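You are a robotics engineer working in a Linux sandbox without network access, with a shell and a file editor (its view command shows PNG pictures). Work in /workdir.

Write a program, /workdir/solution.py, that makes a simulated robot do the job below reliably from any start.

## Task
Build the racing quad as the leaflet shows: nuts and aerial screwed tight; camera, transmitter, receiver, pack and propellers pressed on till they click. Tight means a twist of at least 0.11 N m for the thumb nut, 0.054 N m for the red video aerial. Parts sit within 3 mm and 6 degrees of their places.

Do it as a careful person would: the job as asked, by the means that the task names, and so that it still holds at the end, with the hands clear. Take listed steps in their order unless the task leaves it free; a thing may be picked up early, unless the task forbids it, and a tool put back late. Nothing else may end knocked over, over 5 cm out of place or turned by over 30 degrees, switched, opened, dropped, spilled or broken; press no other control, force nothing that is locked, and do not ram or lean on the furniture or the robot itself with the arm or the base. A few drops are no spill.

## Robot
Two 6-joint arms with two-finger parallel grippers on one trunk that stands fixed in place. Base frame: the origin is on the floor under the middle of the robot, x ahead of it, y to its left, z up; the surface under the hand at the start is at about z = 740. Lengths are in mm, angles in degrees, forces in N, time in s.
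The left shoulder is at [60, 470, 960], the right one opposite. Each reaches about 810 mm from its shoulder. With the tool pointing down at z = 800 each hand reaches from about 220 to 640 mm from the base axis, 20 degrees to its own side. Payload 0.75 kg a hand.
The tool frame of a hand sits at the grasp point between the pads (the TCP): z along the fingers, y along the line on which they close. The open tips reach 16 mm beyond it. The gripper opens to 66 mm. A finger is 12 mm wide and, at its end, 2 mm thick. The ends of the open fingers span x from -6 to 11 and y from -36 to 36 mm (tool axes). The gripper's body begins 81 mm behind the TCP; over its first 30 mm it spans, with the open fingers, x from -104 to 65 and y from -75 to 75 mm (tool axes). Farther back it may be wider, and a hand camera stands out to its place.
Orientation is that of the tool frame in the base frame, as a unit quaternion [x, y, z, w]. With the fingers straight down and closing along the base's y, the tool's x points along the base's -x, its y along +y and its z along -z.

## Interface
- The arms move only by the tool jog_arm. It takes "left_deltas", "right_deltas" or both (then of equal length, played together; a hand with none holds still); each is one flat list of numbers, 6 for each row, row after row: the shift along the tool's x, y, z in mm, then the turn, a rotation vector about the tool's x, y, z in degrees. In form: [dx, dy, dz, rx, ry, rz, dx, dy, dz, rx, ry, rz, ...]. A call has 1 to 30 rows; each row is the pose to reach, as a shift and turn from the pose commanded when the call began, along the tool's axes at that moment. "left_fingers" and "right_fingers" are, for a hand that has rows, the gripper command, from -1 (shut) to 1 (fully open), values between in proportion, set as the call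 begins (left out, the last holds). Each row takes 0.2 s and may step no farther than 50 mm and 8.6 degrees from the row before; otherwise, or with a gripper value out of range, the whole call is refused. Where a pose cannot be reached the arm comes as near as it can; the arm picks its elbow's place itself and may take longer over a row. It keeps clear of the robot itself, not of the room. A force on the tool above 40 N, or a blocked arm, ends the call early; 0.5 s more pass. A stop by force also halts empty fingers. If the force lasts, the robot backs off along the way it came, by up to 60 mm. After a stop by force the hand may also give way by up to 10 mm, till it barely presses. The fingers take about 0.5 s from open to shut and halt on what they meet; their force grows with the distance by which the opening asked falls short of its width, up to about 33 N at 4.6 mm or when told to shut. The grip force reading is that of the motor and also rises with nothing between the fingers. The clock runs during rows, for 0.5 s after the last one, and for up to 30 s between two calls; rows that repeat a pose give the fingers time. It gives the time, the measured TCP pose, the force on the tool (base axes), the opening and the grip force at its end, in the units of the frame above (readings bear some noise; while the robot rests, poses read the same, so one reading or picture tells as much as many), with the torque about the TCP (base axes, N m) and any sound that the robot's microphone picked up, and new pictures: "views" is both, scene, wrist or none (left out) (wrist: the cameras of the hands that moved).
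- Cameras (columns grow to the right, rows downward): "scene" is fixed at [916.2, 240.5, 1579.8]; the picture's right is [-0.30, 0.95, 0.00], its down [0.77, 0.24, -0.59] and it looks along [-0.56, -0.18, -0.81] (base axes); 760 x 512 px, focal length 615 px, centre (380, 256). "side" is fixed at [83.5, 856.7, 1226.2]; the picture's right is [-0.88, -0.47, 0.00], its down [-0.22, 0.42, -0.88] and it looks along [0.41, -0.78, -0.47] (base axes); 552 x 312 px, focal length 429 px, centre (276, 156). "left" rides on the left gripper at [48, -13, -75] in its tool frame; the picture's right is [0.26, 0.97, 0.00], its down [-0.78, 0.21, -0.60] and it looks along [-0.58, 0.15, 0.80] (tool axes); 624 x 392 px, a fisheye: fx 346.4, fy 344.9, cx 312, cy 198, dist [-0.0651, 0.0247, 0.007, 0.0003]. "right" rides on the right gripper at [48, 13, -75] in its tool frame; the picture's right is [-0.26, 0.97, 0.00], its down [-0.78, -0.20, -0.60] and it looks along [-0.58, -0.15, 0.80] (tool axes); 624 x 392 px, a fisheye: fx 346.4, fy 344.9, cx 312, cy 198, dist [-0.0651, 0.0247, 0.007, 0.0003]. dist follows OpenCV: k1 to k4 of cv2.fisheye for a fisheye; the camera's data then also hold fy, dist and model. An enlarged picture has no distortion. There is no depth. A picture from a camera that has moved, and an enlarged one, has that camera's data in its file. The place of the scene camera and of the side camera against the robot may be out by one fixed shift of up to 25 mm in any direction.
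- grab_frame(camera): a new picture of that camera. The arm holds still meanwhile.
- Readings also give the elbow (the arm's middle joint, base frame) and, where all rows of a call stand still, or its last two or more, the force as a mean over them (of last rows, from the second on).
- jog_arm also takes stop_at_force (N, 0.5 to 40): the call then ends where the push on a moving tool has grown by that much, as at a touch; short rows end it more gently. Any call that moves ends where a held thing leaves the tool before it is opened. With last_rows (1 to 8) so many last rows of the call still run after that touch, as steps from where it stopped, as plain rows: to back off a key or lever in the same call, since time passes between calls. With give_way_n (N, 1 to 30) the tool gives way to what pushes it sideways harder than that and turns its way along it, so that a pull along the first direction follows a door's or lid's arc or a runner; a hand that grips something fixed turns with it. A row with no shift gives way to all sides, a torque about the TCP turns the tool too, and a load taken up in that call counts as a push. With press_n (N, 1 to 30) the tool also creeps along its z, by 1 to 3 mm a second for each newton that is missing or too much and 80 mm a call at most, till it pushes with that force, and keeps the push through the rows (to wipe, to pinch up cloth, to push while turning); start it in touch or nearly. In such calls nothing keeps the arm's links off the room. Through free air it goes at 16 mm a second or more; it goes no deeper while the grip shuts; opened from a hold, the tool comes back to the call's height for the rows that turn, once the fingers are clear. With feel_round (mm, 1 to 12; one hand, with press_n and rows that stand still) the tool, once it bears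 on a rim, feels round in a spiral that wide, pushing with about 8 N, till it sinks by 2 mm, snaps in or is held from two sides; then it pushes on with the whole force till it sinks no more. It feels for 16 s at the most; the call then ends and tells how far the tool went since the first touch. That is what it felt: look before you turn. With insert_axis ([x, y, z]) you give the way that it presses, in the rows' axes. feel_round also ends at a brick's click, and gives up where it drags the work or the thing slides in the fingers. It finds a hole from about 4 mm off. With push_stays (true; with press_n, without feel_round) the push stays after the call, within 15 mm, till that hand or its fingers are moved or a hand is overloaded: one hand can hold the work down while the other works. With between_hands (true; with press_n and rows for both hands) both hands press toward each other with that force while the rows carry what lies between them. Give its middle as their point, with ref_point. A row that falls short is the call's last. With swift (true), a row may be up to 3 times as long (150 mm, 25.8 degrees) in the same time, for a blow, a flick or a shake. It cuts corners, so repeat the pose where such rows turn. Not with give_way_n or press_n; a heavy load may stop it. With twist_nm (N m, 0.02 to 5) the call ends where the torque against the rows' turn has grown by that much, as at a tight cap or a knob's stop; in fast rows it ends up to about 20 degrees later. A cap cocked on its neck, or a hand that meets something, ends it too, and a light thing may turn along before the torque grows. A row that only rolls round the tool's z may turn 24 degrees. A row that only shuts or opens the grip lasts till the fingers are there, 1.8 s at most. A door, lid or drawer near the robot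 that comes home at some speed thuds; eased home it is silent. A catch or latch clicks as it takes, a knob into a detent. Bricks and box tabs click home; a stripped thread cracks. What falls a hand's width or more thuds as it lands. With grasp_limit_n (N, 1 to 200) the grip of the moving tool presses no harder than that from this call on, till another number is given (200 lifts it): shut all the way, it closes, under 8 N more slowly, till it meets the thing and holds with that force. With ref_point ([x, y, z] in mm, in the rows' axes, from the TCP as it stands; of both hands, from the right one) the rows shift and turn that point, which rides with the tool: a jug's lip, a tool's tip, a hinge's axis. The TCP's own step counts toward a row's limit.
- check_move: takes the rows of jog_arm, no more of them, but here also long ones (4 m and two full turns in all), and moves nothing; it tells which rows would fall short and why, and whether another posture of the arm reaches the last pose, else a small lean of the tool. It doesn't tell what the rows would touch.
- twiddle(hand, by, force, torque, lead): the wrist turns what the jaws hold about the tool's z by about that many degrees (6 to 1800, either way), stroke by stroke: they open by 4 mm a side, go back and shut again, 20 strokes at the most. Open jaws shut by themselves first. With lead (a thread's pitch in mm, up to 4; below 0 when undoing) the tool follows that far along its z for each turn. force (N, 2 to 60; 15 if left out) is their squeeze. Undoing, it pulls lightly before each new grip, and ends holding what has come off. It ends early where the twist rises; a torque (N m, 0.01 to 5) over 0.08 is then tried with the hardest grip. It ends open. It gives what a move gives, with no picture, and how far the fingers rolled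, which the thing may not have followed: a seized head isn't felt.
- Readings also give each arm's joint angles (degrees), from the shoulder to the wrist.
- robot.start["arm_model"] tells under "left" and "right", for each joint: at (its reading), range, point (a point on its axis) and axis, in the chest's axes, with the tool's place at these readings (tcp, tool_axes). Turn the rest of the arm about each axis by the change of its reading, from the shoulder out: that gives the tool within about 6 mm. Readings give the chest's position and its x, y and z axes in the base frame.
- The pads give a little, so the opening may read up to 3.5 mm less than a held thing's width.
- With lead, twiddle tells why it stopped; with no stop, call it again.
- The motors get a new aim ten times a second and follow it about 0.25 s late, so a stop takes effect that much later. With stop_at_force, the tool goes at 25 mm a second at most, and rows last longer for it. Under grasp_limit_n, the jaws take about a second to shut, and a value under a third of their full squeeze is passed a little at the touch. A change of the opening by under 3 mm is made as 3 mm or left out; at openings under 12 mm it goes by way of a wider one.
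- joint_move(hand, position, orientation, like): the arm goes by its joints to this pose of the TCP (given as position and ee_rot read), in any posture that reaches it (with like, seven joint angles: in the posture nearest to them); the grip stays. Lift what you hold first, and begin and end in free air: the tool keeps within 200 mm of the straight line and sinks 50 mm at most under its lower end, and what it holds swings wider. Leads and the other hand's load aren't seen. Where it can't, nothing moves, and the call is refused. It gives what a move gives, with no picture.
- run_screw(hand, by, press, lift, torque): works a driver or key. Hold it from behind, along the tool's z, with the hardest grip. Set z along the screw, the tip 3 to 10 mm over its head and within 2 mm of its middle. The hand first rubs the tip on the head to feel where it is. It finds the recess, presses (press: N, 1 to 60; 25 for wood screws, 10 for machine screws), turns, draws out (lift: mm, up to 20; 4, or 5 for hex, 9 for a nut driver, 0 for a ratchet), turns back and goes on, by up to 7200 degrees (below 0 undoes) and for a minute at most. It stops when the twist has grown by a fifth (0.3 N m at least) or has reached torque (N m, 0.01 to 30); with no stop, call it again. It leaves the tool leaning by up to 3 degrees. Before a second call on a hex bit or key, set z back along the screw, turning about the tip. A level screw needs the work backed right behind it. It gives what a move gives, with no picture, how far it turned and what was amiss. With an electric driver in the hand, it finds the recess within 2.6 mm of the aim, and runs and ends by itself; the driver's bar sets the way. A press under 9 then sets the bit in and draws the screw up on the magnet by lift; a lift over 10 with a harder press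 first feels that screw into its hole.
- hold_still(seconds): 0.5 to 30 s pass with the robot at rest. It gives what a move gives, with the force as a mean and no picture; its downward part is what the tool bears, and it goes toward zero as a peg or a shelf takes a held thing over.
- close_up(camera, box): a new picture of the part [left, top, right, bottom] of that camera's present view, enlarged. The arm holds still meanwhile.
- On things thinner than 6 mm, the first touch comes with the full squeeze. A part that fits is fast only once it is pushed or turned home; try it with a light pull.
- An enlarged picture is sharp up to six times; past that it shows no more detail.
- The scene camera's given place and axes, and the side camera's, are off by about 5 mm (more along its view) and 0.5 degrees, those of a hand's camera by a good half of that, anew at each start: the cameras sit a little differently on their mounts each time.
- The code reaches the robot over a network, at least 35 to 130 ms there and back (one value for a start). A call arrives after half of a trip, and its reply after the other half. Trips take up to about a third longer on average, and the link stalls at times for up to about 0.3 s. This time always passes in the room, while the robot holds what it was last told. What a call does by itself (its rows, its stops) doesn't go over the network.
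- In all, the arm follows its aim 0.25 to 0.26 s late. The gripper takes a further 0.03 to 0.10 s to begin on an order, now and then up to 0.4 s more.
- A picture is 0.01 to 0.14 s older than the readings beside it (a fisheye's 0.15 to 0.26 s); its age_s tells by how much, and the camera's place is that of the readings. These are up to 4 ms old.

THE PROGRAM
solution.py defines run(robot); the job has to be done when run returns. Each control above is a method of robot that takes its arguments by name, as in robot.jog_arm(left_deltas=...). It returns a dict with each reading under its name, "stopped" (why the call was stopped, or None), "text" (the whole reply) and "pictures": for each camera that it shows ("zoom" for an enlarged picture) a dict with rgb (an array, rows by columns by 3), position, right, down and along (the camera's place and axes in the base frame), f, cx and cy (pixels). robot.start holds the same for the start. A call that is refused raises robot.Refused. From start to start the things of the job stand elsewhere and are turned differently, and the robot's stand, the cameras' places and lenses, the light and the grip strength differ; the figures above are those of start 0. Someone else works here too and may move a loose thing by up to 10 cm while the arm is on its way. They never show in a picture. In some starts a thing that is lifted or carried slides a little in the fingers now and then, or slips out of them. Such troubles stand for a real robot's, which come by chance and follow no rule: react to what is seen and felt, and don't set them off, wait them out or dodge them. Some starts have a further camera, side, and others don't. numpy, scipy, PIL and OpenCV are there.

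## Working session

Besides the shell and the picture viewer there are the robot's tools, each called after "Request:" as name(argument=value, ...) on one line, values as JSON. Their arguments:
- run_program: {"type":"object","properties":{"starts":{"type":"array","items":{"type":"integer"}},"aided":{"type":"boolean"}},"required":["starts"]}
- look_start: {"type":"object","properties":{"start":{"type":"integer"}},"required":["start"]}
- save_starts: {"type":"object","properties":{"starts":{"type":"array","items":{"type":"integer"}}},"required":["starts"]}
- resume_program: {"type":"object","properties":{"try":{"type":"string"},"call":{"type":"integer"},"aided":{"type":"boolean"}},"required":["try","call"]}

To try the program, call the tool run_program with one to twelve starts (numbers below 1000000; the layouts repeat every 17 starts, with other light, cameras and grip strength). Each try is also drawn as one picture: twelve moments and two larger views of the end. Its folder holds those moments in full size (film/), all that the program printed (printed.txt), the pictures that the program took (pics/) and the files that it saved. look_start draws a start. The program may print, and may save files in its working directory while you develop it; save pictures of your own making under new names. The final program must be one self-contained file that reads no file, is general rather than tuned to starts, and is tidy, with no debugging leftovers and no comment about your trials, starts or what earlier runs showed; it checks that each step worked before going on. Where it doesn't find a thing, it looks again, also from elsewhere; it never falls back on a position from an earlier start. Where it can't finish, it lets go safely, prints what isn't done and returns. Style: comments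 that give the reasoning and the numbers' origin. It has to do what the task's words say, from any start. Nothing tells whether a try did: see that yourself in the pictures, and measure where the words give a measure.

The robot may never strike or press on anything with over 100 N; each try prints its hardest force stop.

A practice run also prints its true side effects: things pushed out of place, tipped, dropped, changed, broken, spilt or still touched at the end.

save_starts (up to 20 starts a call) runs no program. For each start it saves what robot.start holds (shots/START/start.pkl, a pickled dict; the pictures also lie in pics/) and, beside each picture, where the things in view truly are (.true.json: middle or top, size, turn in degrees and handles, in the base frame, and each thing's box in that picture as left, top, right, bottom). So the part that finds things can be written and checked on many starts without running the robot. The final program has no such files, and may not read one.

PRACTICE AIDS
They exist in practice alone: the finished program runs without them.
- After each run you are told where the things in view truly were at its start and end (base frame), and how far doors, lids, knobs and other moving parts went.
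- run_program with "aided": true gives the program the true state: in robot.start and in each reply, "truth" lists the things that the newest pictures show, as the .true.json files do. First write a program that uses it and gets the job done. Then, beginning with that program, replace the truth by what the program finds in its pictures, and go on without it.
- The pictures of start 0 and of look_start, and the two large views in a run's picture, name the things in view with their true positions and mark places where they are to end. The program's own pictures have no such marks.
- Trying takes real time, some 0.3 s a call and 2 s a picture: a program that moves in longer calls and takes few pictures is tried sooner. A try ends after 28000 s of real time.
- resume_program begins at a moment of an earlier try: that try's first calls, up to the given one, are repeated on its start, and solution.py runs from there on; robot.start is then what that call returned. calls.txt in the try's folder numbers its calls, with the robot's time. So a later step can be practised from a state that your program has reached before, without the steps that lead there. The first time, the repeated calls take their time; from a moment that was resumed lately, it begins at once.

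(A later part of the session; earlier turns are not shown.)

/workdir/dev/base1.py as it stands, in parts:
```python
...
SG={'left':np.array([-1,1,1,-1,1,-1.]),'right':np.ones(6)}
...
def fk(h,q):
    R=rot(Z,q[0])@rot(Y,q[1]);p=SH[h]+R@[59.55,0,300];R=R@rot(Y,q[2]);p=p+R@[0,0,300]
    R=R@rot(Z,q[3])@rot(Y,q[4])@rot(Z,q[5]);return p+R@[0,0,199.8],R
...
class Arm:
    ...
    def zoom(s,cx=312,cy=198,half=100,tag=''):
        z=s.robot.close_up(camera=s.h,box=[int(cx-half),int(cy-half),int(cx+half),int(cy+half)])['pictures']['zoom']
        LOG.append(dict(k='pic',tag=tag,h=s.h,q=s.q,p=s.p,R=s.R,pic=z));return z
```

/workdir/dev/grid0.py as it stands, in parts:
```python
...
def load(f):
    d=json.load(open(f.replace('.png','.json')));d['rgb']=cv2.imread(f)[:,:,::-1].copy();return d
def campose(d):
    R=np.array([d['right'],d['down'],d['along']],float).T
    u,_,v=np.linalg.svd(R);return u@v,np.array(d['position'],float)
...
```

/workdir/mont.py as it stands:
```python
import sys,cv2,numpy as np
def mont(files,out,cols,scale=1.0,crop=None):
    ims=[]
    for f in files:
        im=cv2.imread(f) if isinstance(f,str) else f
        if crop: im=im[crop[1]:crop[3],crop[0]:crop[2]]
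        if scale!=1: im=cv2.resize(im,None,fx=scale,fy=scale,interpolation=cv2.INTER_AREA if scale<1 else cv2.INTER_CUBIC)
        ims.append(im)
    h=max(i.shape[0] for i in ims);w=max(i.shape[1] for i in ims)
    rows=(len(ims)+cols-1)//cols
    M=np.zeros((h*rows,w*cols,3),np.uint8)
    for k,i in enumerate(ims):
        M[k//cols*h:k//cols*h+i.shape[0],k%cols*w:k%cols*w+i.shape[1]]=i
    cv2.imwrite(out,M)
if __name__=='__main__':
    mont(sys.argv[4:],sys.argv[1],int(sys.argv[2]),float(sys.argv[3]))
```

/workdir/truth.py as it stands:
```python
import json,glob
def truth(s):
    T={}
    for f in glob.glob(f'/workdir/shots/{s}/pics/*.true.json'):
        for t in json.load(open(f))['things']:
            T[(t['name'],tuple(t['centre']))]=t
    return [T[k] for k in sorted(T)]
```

View /workdir/pics/m.png

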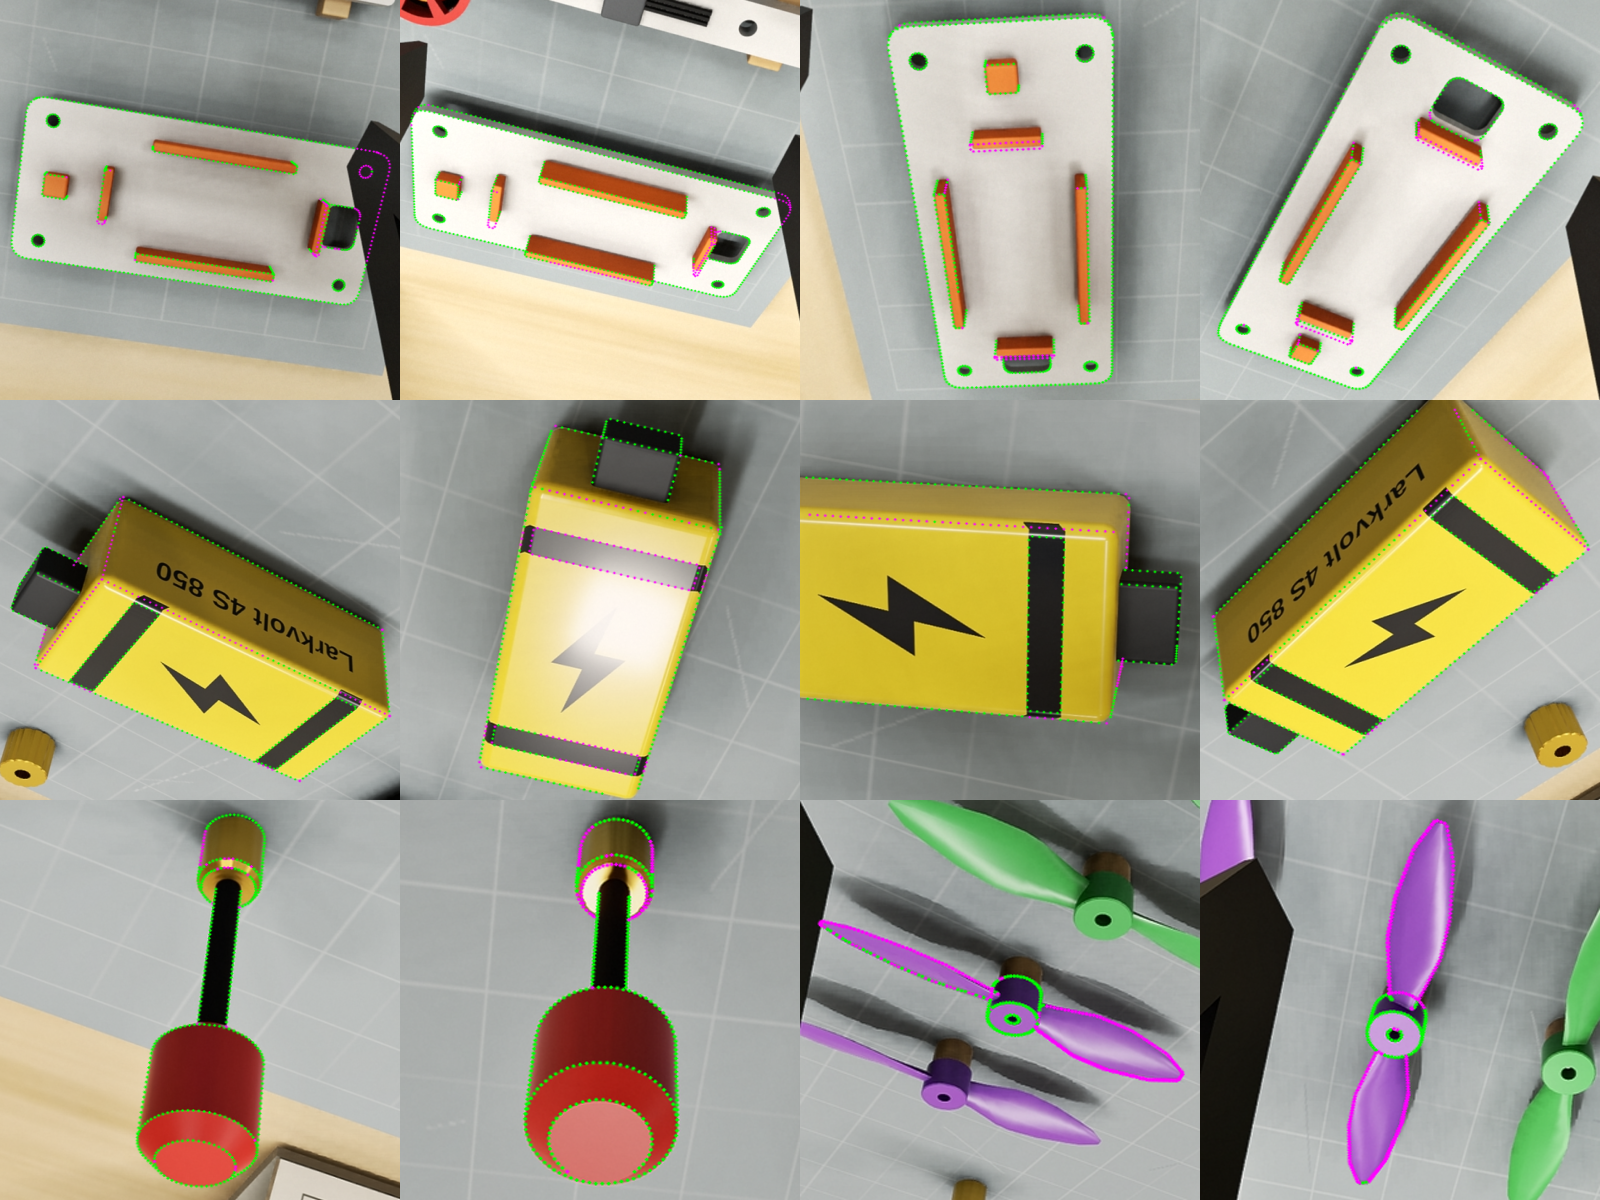

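```bash
cd /workdir && ls runs/004_start0/pics/*.png runs/003*/pics/*.png | head -60; python3 - <<'E'
import glob
from mont import mont
f=sorted(glob.glob('runs/004_start0/pics/*zoom.png'))
mont(f[:16],'pics/m.png',4,0.5)
E
```

```text
runs/003_start1/pics/000_left.png
runs/003_start1/pics/000_right.png
runs/003_start1/pics/000_scene.png
runs/003_start1/pics/000_side.png
runs/003_start1/pics/001_zoom.png
runs/003_start1/pics/002_zoom.png
runs/003_start1/pics/003_zoom.png
runs/003_start1/pics/004_zoom.png
runs/003_start1/pics/005_zoom.png
runs/003_start1/pics/006_zoom.png
runs/003_start1/pics/007_zoom.png
runs/003_start1/pics/008_zoom.png
runs/003_start1/pics/009_left.png
runs/003_start1/pics/010_zoom.png
runs/003_start1/pics/011_zoom.png
runs/003_start1/pics/012_zoom.png
runs/003_start1/pics/013_zoom.png
runs/004_start0/pics/000_left.png
runs/004_start0/pics/000_right.png
runs/004_start0/pics/000_scene.png
runs/004_start0/pics/000_side.png
runs/004_start0/pics/005_left.png
runs/004_start0/pics/006_zoom.png
runs/004_start0/pics/007_zoom.png
runs/004_start0/pics/008_zoom.png
runs/004_start0/pics/009_zoom.png
runs/004_start0/pics/010_zoom.png
runs/004_start0/pics/011_zoom.png
runs/004_start0/pics/012_zoom.png
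runs/004_start0/pics/015_left.png
runs/004_start0/pics/017_zoom.png
runs/004_start0/pics/019_left.png
runs/004_start0/pics/020_zoom.png
runs/004_start0/pics/022_left.png
runs/004_start0/pics/023_zoom.png
runs/004_start0/pics/026_left.png
runs/004_start0/pics/027_zoom.png
runs/004_start0/pics/029_left.png
runs/004_start0/pics/030_zoom.png
runs/004_start0/pics/033_left.png
runs/004_start0/pics/034_zoom.png
```

View /workdir/pics/m.png

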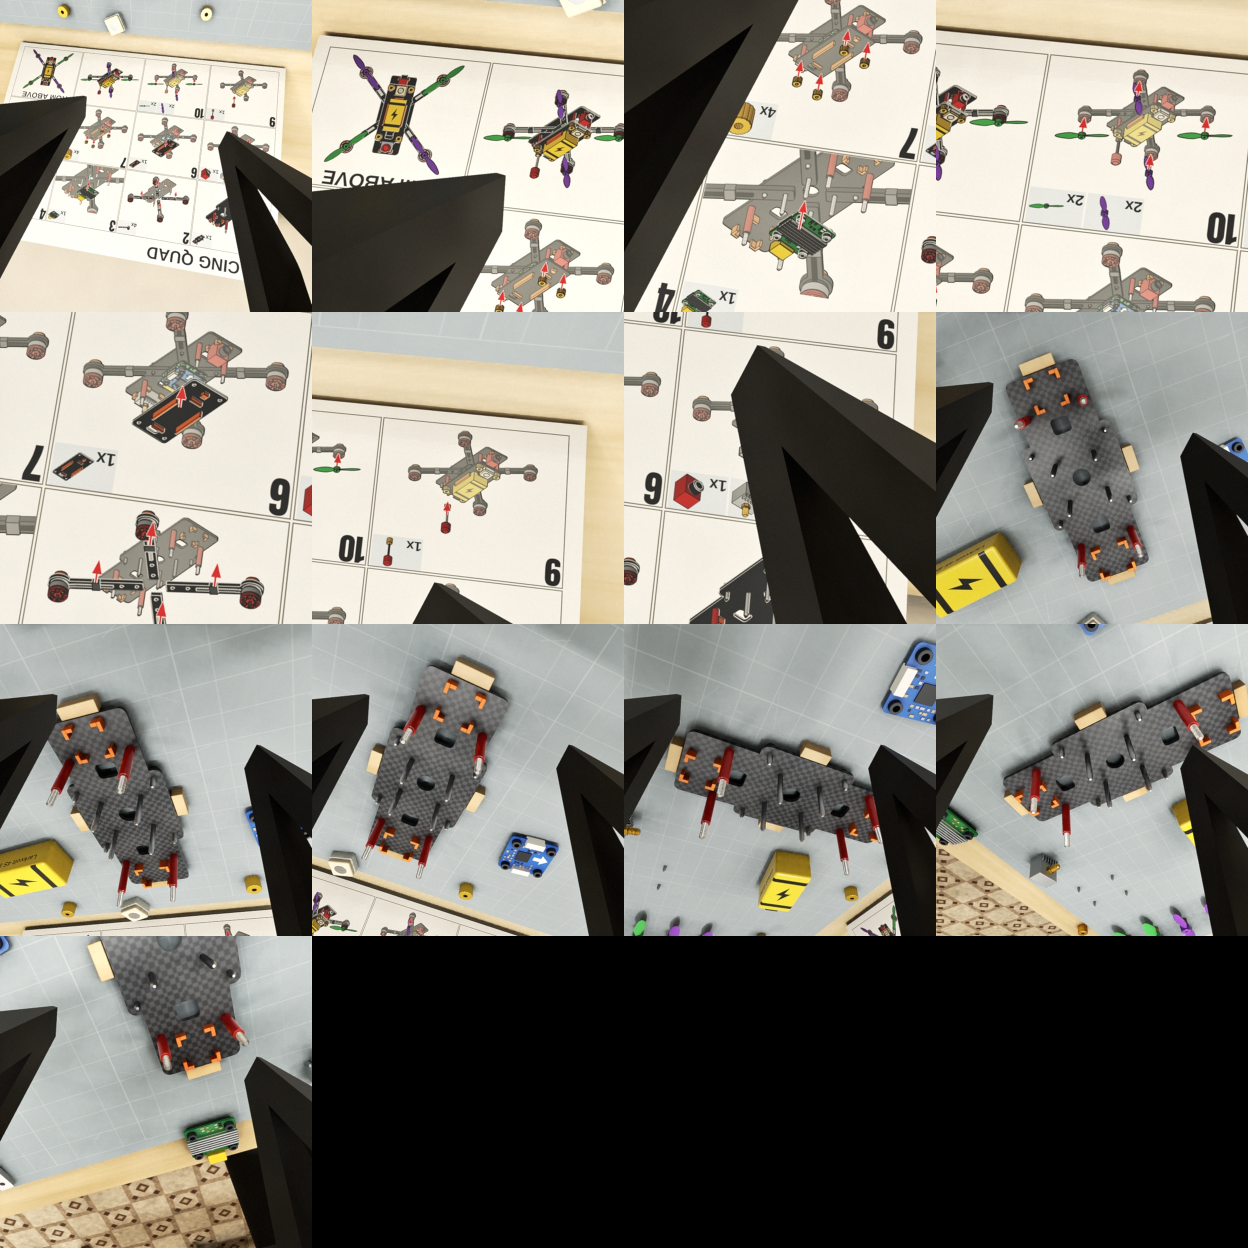

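```bash
cd /workdir
python3 - <<'E'
from truth import truth
import json
print(truth(1)[0])
import collections
D=collections.defaultdict(list)
for s in range(17):
    for t in truth(s):
        D[t['name']].append((s,int(t['centre'][2]),tuple(int(round(v)) for v in t['size'])))
for n,v in D.items():
    c=collections.defaultdict(list)
    for s,z,sz in v: c[(z,sz[2])].append(s)
    print(n,dict(c))
E
python3 - <<'E'
import pickle,numpy as np,cv2
from mont import mont
L=[l for l in pickle.load(open('runs/008_start3/log.pkl','rb')) if l['k']=='pic' and l['tag']=='finger']
print(len(L),[(l['h'],round(l['pic']['f']),round(l['pic']['cx']),round(l['pic']['cy'])) for l in L[:4]])
mont([l['pic']['rgb'][:,:,::-1] for l in L[0:10:2]+L[1:10:2]],'pics/m.png',5,0.5)
E
```

```text
{'name': 'flight controller', 'centre': [589.0, 10.0, 753.0], 'size': [42.0, 42.0, 9.0], 'yaw': -18.0, 'tilt': 0, 'foot_top_z': [749.0, 758.0], 'box': [235, 213, 277, 248]}
flight controller {(753, 9): [0, 1, 2, 3, 4, 5, 6, 7, 8, 9, 11, 12, 13, 14, 15, 16], (751, 9): [10]}
motor arm {(765, 39): [0, 5, 7, 12], (768, 39): [0, 0, 0, 1, 1, 1, 1, 2, 2, 2, 3, 3, 3, 4, 4, 4, 4, 5, 5, 6, 6, 6, 6, 7, 7, 8, 8, 8, 9, 9, 9, 10, 10, 10, 10, 11, 11, 11, 11, 12, 12, 13, 13, 13, 13, 14, 14, 14, 14, 15, 15, 16, 16, 16, 16], (761, 39): [2, 8], (750, 39): [3], (756, 39): [5, 12], (759, 39): [7], (754, 39): [9], (762, 39): [15, 15]}
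nose camera {(752, 24): [0], (758, 24): [1, 2, 3, 7, 10, 12, 13, 14, 15, 16], (753, 24): [4, 6, 11], (754, 24): [5, 8], (755, 24): [9]}
red video aerial {(786, 74): [0, 1, 2, 3, 4, 5, 6, 7, 8, 9, 10, 11, 12, 13, 14, 15, 16]}
satellite receiver {(755, 13): [0, 1, 2, 3, 4, 5, 6, 7, 8, 9, 10, 12, 13, 14, 16], (751, 13): [11], (752, 13): [15]}
speed controller {(750, 9): [0, 13], (753, 9): [1, 3, 4, 6, 7, 8, 9, 10, 11, 12, 14, 15, 16], (751, 9): [2], (752, 9): [5]}
thumb nut {(745, 11): [0, 2, 4, 6, 8, 8, 9, 15, 15], (754, 11): [0, 0, 0, 1, 1, 1, 1, 2, 2, 2, 3, 3, 3, 3, 4, 4, 4, 5, 5, 5, 5, 6, 6, 6, 7, 7, 7, 8, 8, 9, 9, 9, 10, 10, 10, 10, 11, 11, 11, 12, 12, 12, 12, 13, 13, 13, 13, 14, 14, 14, 14, 15, 15, 16, 16, 16, 16], (746, 11): [7, 11]}
top plate {(763, 12): [0, 1, 3, 5, 6, 7, 9, 11, 12, 13, 14, 15, 16], (755, 12): [2, 4], (760, 12): [8], (759, 12): [10]}
video transmitter {(760, 27): [0, 1, 3, 4, 5, 6, 7, 8, 9, 10, 11, 14, 15, 16], (751, 27): [2], (752, 27): [12], (749, 27): [13]}
yellow race pack {(762, 26): [0, 1, 2, 3, 4, 5, 6, 8, 10, 11, 12, 13, 14, 15, 16], (758, 26): [7, 9]}
20 [('right', 427, 312, 316), ('right', 694, 312, 437), ('right', 427, 312, 316), ('right', 694, 312, 437)]
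```

View /workdir/pics/m.png

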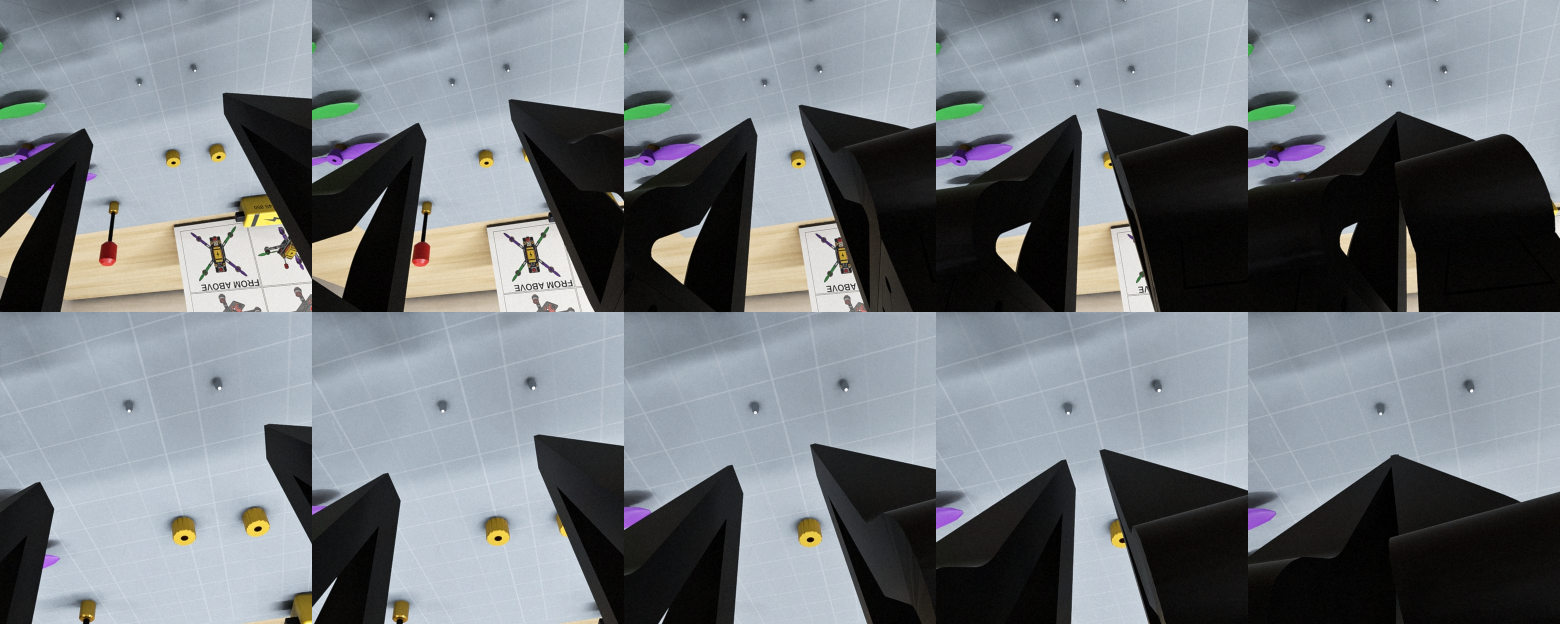

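```bash
cd /workdir && python3 - <<'E'
from truth import truth
import collections
OFF={0:(0,100),1:(50,-100),2:(-50,0),3:(0,-50),4:(-50,0),5:(0,50),6:(-50,-100),7:(-50,-50),8:(0,50),9:(50,-50),10:(0,100),11:(-50,0),12:(0,-50),13:(0,-50),14:(-50,-100),15:(50,-50),16:(0,50)}
D=collections.defaultdict(list)
for s in range(17):
    for t in truth(s):
        if t['tilt']>1 or t['name']=='top plate': D[t['name']].append(f"{s}:{t['tilt']:.0f}"+(f"({t['centre'][0]:.0f},{t['centre'][1]:.0f})" if t['name'] in('motor arm','nose camera','video transmitter','top plate') else ''))
for n,v in D.items(): print(n,' '.join(v))
import numpy as np
print('far things')
for s in range(17):
    print(s,[(t['name'][-5:],int(min(np.hypot(t['centre'][0]-60,t['centre'][1]-k) for k in (470,-470)))) for t in truth(s) if not 260<min(np.hypot(t['centre'][0]-60,t['centre'][1]-k) for k in (470,-470))<620],end=' ')
E
```

```text
motor arm 0:5(392,291) 2:11(604,375) 3:99(290,305) 5:5(316,328) 5:5(531,217) 7:5(303,107) 8:11(323,248) 9:97(362,178) 12:5(318,193) 12:5(494,131) 15:10(381,-2) 15:10(400,329)
speed controller 0:13 2:16 5:5 7:2 13:13
top plate 0:0(570,404) 1:13(408,56) 2:0(476,111) 3:0(570,254) 4:0(312,147) 5:8(353,225) 6:0(520,204) 7:0(520,255) 8:10(457,208) 9:0(620,254) 10:6(446,231) 11:0(520,304) 12:0(570,254) 13:0(570,254) 14:0(520,205) 15:0(620,254) 16:0(570,355)
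video transmitter 0:90(370,16) 1:90(395,-202) 2:90(269,239) 3:90(434,140) 4:90(419,384) 5:90(608,136) 6:90(489,35) 7:90(480,-229) 8:90(354,362) 9:90(565,334) 10:90(430,-85) 11:90(323,-115) 12:90(306,-87) 13:139(510,354) 14:90(555,-2) 15:90(508,58) 16:90(610,186)
nose camera 1:90(512,17) 2:90(307,361) 3:90(329,-108) 4:98(268,-116) 5:118(319,167) 6:88(269,31) 7:90(461,67) 8:90(304,4) 9:90(367,-108) 10:90(618,271) 11:102(270,-182) 12:90(568,48) 13:90(578,91) 14:90(287,-110) 15:90(595,90) 16:90(356,78)
thumb nut 7:90 11:90
yellow race pack 7:23 9:21
flight controller 10:18
satellite receiver 11:25 15:24
far things
0 [('amera', 251), ('eiver', 692), ('b nut', 710), (' pack', 649)] 1 [('oller', 701), ('amera', 639), ('eiver', 686)] 2 [('b nut', 666)] 3 [('oller', 693), (' pack', 648)] 4 [] 5 [('eiver', 684), ('b nut', 696), ('itter', 641)] 6 [('eiver', 631), ('b nut', 246)] 7 [] 8 [] 9 [('eiver', 691)] 10 [('b nut', 675), (' pack', 693)] 11 [('b nut', 250)] 12 [('oller', 650), ('amera', 660), ('b nut', 639), ('b nut', 621)] 13 [('amera', 641), ('b nut', 644)] 14 [('itter', 681)] 15 [('oller', 692), ('amera', 656)] 16 [('b nut', 634), (' pack', 688)] 
```

```bash
cd /workdir && grep -m3 close_up runs/008_start3/calls.txt; cat runs/008_start3/pics/*_zoom.json | head -30 | tr -d ' \n' | cut -c1-500; echo; python3 - <<'E'
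import pickle,numpy as np,sys
sys.path.insert(0,'dev')
from base1 import *
from grid0 import campose
np.set_printoptions(precision=2,suppress=True,linewidth=200)
for s in (0,1,5,9,13):
    st=pickle.load(open(f'shots/{s}/start.pkl','rb'))
    for h in ('left','right'):
        q=np.delete(st[h+'_joint angles'],2)*SG[h];p,R=fk(h,q)
        Rc,c=campose(st['pictures'][h]);Rt=Rot.from_quat(st[h+'_ee_rot']).as_matrix()
        print(s,h,np.array(st[h+'_position']),np.array(st[h+'_position'])-p,Rt.T@(c-st[h+'_position']),(Rt.T@Rc)[:,2],round(st['pictures'][h]['f'],1),st['pictures'][h]['cx'],st['pictures'][h]['cy'],st['pictures'][h].get('dist'),st['chest position'])
st=pickle.load(open('shots/0/start.pkl','rb'));d=st['pictures']['scene'];R,c=campose(d)
for uv in ((82,75),(750,215),(748,248),(80,92),(690,203),(608,165),(200,200),(650,283),(640,506),(108,343),(68,427),(540,483),(90,155)):
    r=R@[(uv[0]-d['cx'])/d['f'],(uv[1]-d['cy'])/d['f'],1];print(uv,[(c+r*(z-c[2])/r[2])[:2].round() for z in (833,745,900)])
print(st['arm_model']['left'])
E
```

```text
6 9.4 s close_up
7 9.4 s close_up
9 11.3 s close_up
{"position":[338.6,-214.7,899.0],"right":[0.2487,0.9671,0.0538],"down":[0.6572,-0.2093,0.7241],"along":[0.7115,-0.1448,-0.6876],"f":426.6,"cx":311.8,"cy":316.2,"age_s":0.234}{"position":[338.6,-214.7,899.0],"right":[0.2487,0.9671,0.0538],"down":[0.6572,-0.2092,0.724],"along":[0.7115,-0.1448,-0.6876],"f":693.5,"cx":311.8,"cy":436.7,"age_s":0.224}{"position":[338.8,-215.0,898.3],"right":[0.2506,0.9667,0.0529],"down":[0.6577,-0.2101,0.7235],"along":[0.7105,-0.1465,-0.6884],"f":426.6,"cx":311.8,"cy"

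0 left [ 384.   242.7 1059.1] [ 0.28 -0.2   0.49] [ 48.29 -12.75 -74.2 ] [-0.58  0.15  0.8 ] 346.4 312.0 198.0 [-0.07  0.02  0.01  0.  ] [0.0, -0.0, 960.0]
0 right [ 344.9  -70.7 1019.6] [-0.16 -0.06  0.26] [ 47.52  12.19 -74.58] [-0.58 -0.15  0.8 ] 346.4 312.0 198.0 [-0.07  0.02  0.01  0.  ] [0.0, -0.0, 960.0]
1 left [351.1  27.  995.8] [-0.08  0.28  0.21] [ 47.82 -12.74 -74.5 ] [-0.58  0.15  0.8 ] 346.4 312.0 198.0 [-0.07  0.02  0.01  0.  ] [-0.0, -0.1, 960.0]
1 right [ 332.7 -252.7 1093.7] [0.73 0.08 0.41] [ 47.7   11.79 -74.44] [-0.58 -0.15  0.8 ] 346.4 312.0 198.0 [-0.07  0.02  0.01  0.  ] [-0.0, -0.1, 960.0]
5 left [ 304.6  179.5 1087.8] [ 0.27  0.18 -0.35] [ 48.09 -13.15 -73.96] [-0.58  0.15  0.8 ] 346.4 312.0 198.0 [-0.07  0.02  0.01  0.  ] [0.1, 0.1, 959.8]
5 right [ 329.6 -123.9 1008.8] [-0.5   0.39 -0.18] [ 48.95  11.75 -74.53] [-0.58 -0.15  0.8 ] 346.4 312.0 198.0 [-0.07  0.02  0.01  0.  ] [0.1, 0.1, 959.8]
9 left [ 336.8  105.  1036.3] [ 0.13  0.07 -0.01] [ 48.26 -13.14 -74.15] [-0.58  0.15  0.8 ] 346.4 312.0 198.0 [-0.07  0.02  0.01  0.  ] [0.0, -0.2, 960.1]
9 right [ 313.7 -161.7 1078.4] [-0.06 -0.08 -0.38] [ 49.05  12.95 -74.74] [-0.57 -0.15  0.8 ] 346.4 312.0 198.0 [-0.07  0.02  0.01  0.  ] [0.0, -0.2, 960.1]
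13 left [ 378.   176.6 1003.3] [-0.13  0.16  0.22] [ 47.82 -12.95 -74.06] [-0.58  0.15  0.8 ] 346.4 312.0 198.0 [-0.07  0.02  0.01  0.  ] [-0.1, 0.2, 960.1]
13 right [ 318.6 -151.9 1050.4] [ 0.27 -0.32  0.29] [ 48.67  11.8  -74.36] [-0.58 -0.15  0.8 ] 346.4 312.0 198.0 [-0.07  0.02  0.01  0.  ] [-0.1, 0.2, 960.1]
(82, 75) [array([ 155., -599.]), array([  65., -698.]), array([ 223., -523.])]
(750, 215) [array([142., 611.]), array([ 50., 655.]), array([211., 578.])]
(748, 248) [array([212., 605.]), array([129., 648.]), array([275., 573.])]
(80, 92) [array([ 200., -573.]), array([ 115., -669.]), array([ 264., -500.])]
(690, 203) [array([144., 520.]), array([ 53., 553.]), array([213., 495.])]
(608, 165) [array([ 97., 386.]), array([  0., 404.]), array([170., 373.])]
(200, 200) [array([ 374., -234.]), array([ 311., -290.]), array([ 423., -192.])]
(650, 283) [array([323., 467.]), array([253., 493.]), array([376., 446.])]
(640, 506) [array([647., 472.]), array([615., 499.]), array([671., 451.])]
(108, 343) [array([ 646., -234.]), array([ 614., -289.]), array([ 670., -191.])]
(68, 427) [array([ 764., -216.]), array([ 746., -270.]), array([ 778., -175.])]
(540, 483) [array([655., 357.]), array([625., 371.]), array([679., 347.])]
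(90, 155) [array([ 339., -462.]), array([ 271., -544.]), array([ 390., -399.])]
{'at': [35.01, 7.56, 0.0, 80.66, 0.1, 92.57, 34.94], 'range': [[-175.0, 175.0], [-104.0, 70.0], [0.0, 0.0], [2.0, 178.0], [-175.0, 175.0], [-105.0, 126.0], [-175.0, 175.0]], 'point': [[60.0, 470.0, -48.1], [60.0, 470.0, 0.0], [60.0, 470.0, 0.0], [140.7, 413.5, 289.6], [304.4, 298.8, 295.8], [386.3, 241.5, 298.9], [385.0, 242.1, 194.1]], 'axis': [[0.0, 0.0, -1.0], [0.5737, 0.819, 0.0], [0.0, 0.0, 0.0], [0.5737, 0.819, 0.0], [-0.8187, 0.5734, -0.031], [0.5738, 0.819, -0.0018], [0.0123, -0.0065, 0.9999]], 'slides': [False, False, False, False, False, False, False], 'tcp': [383.9, 242.7, 99.1], 'tool_axes': [[-0.9999, 0.0004, 0.0115], [0.0005, 1.0, 0.0065], [-0.0115, 0.0065, -0.9999]]}
```

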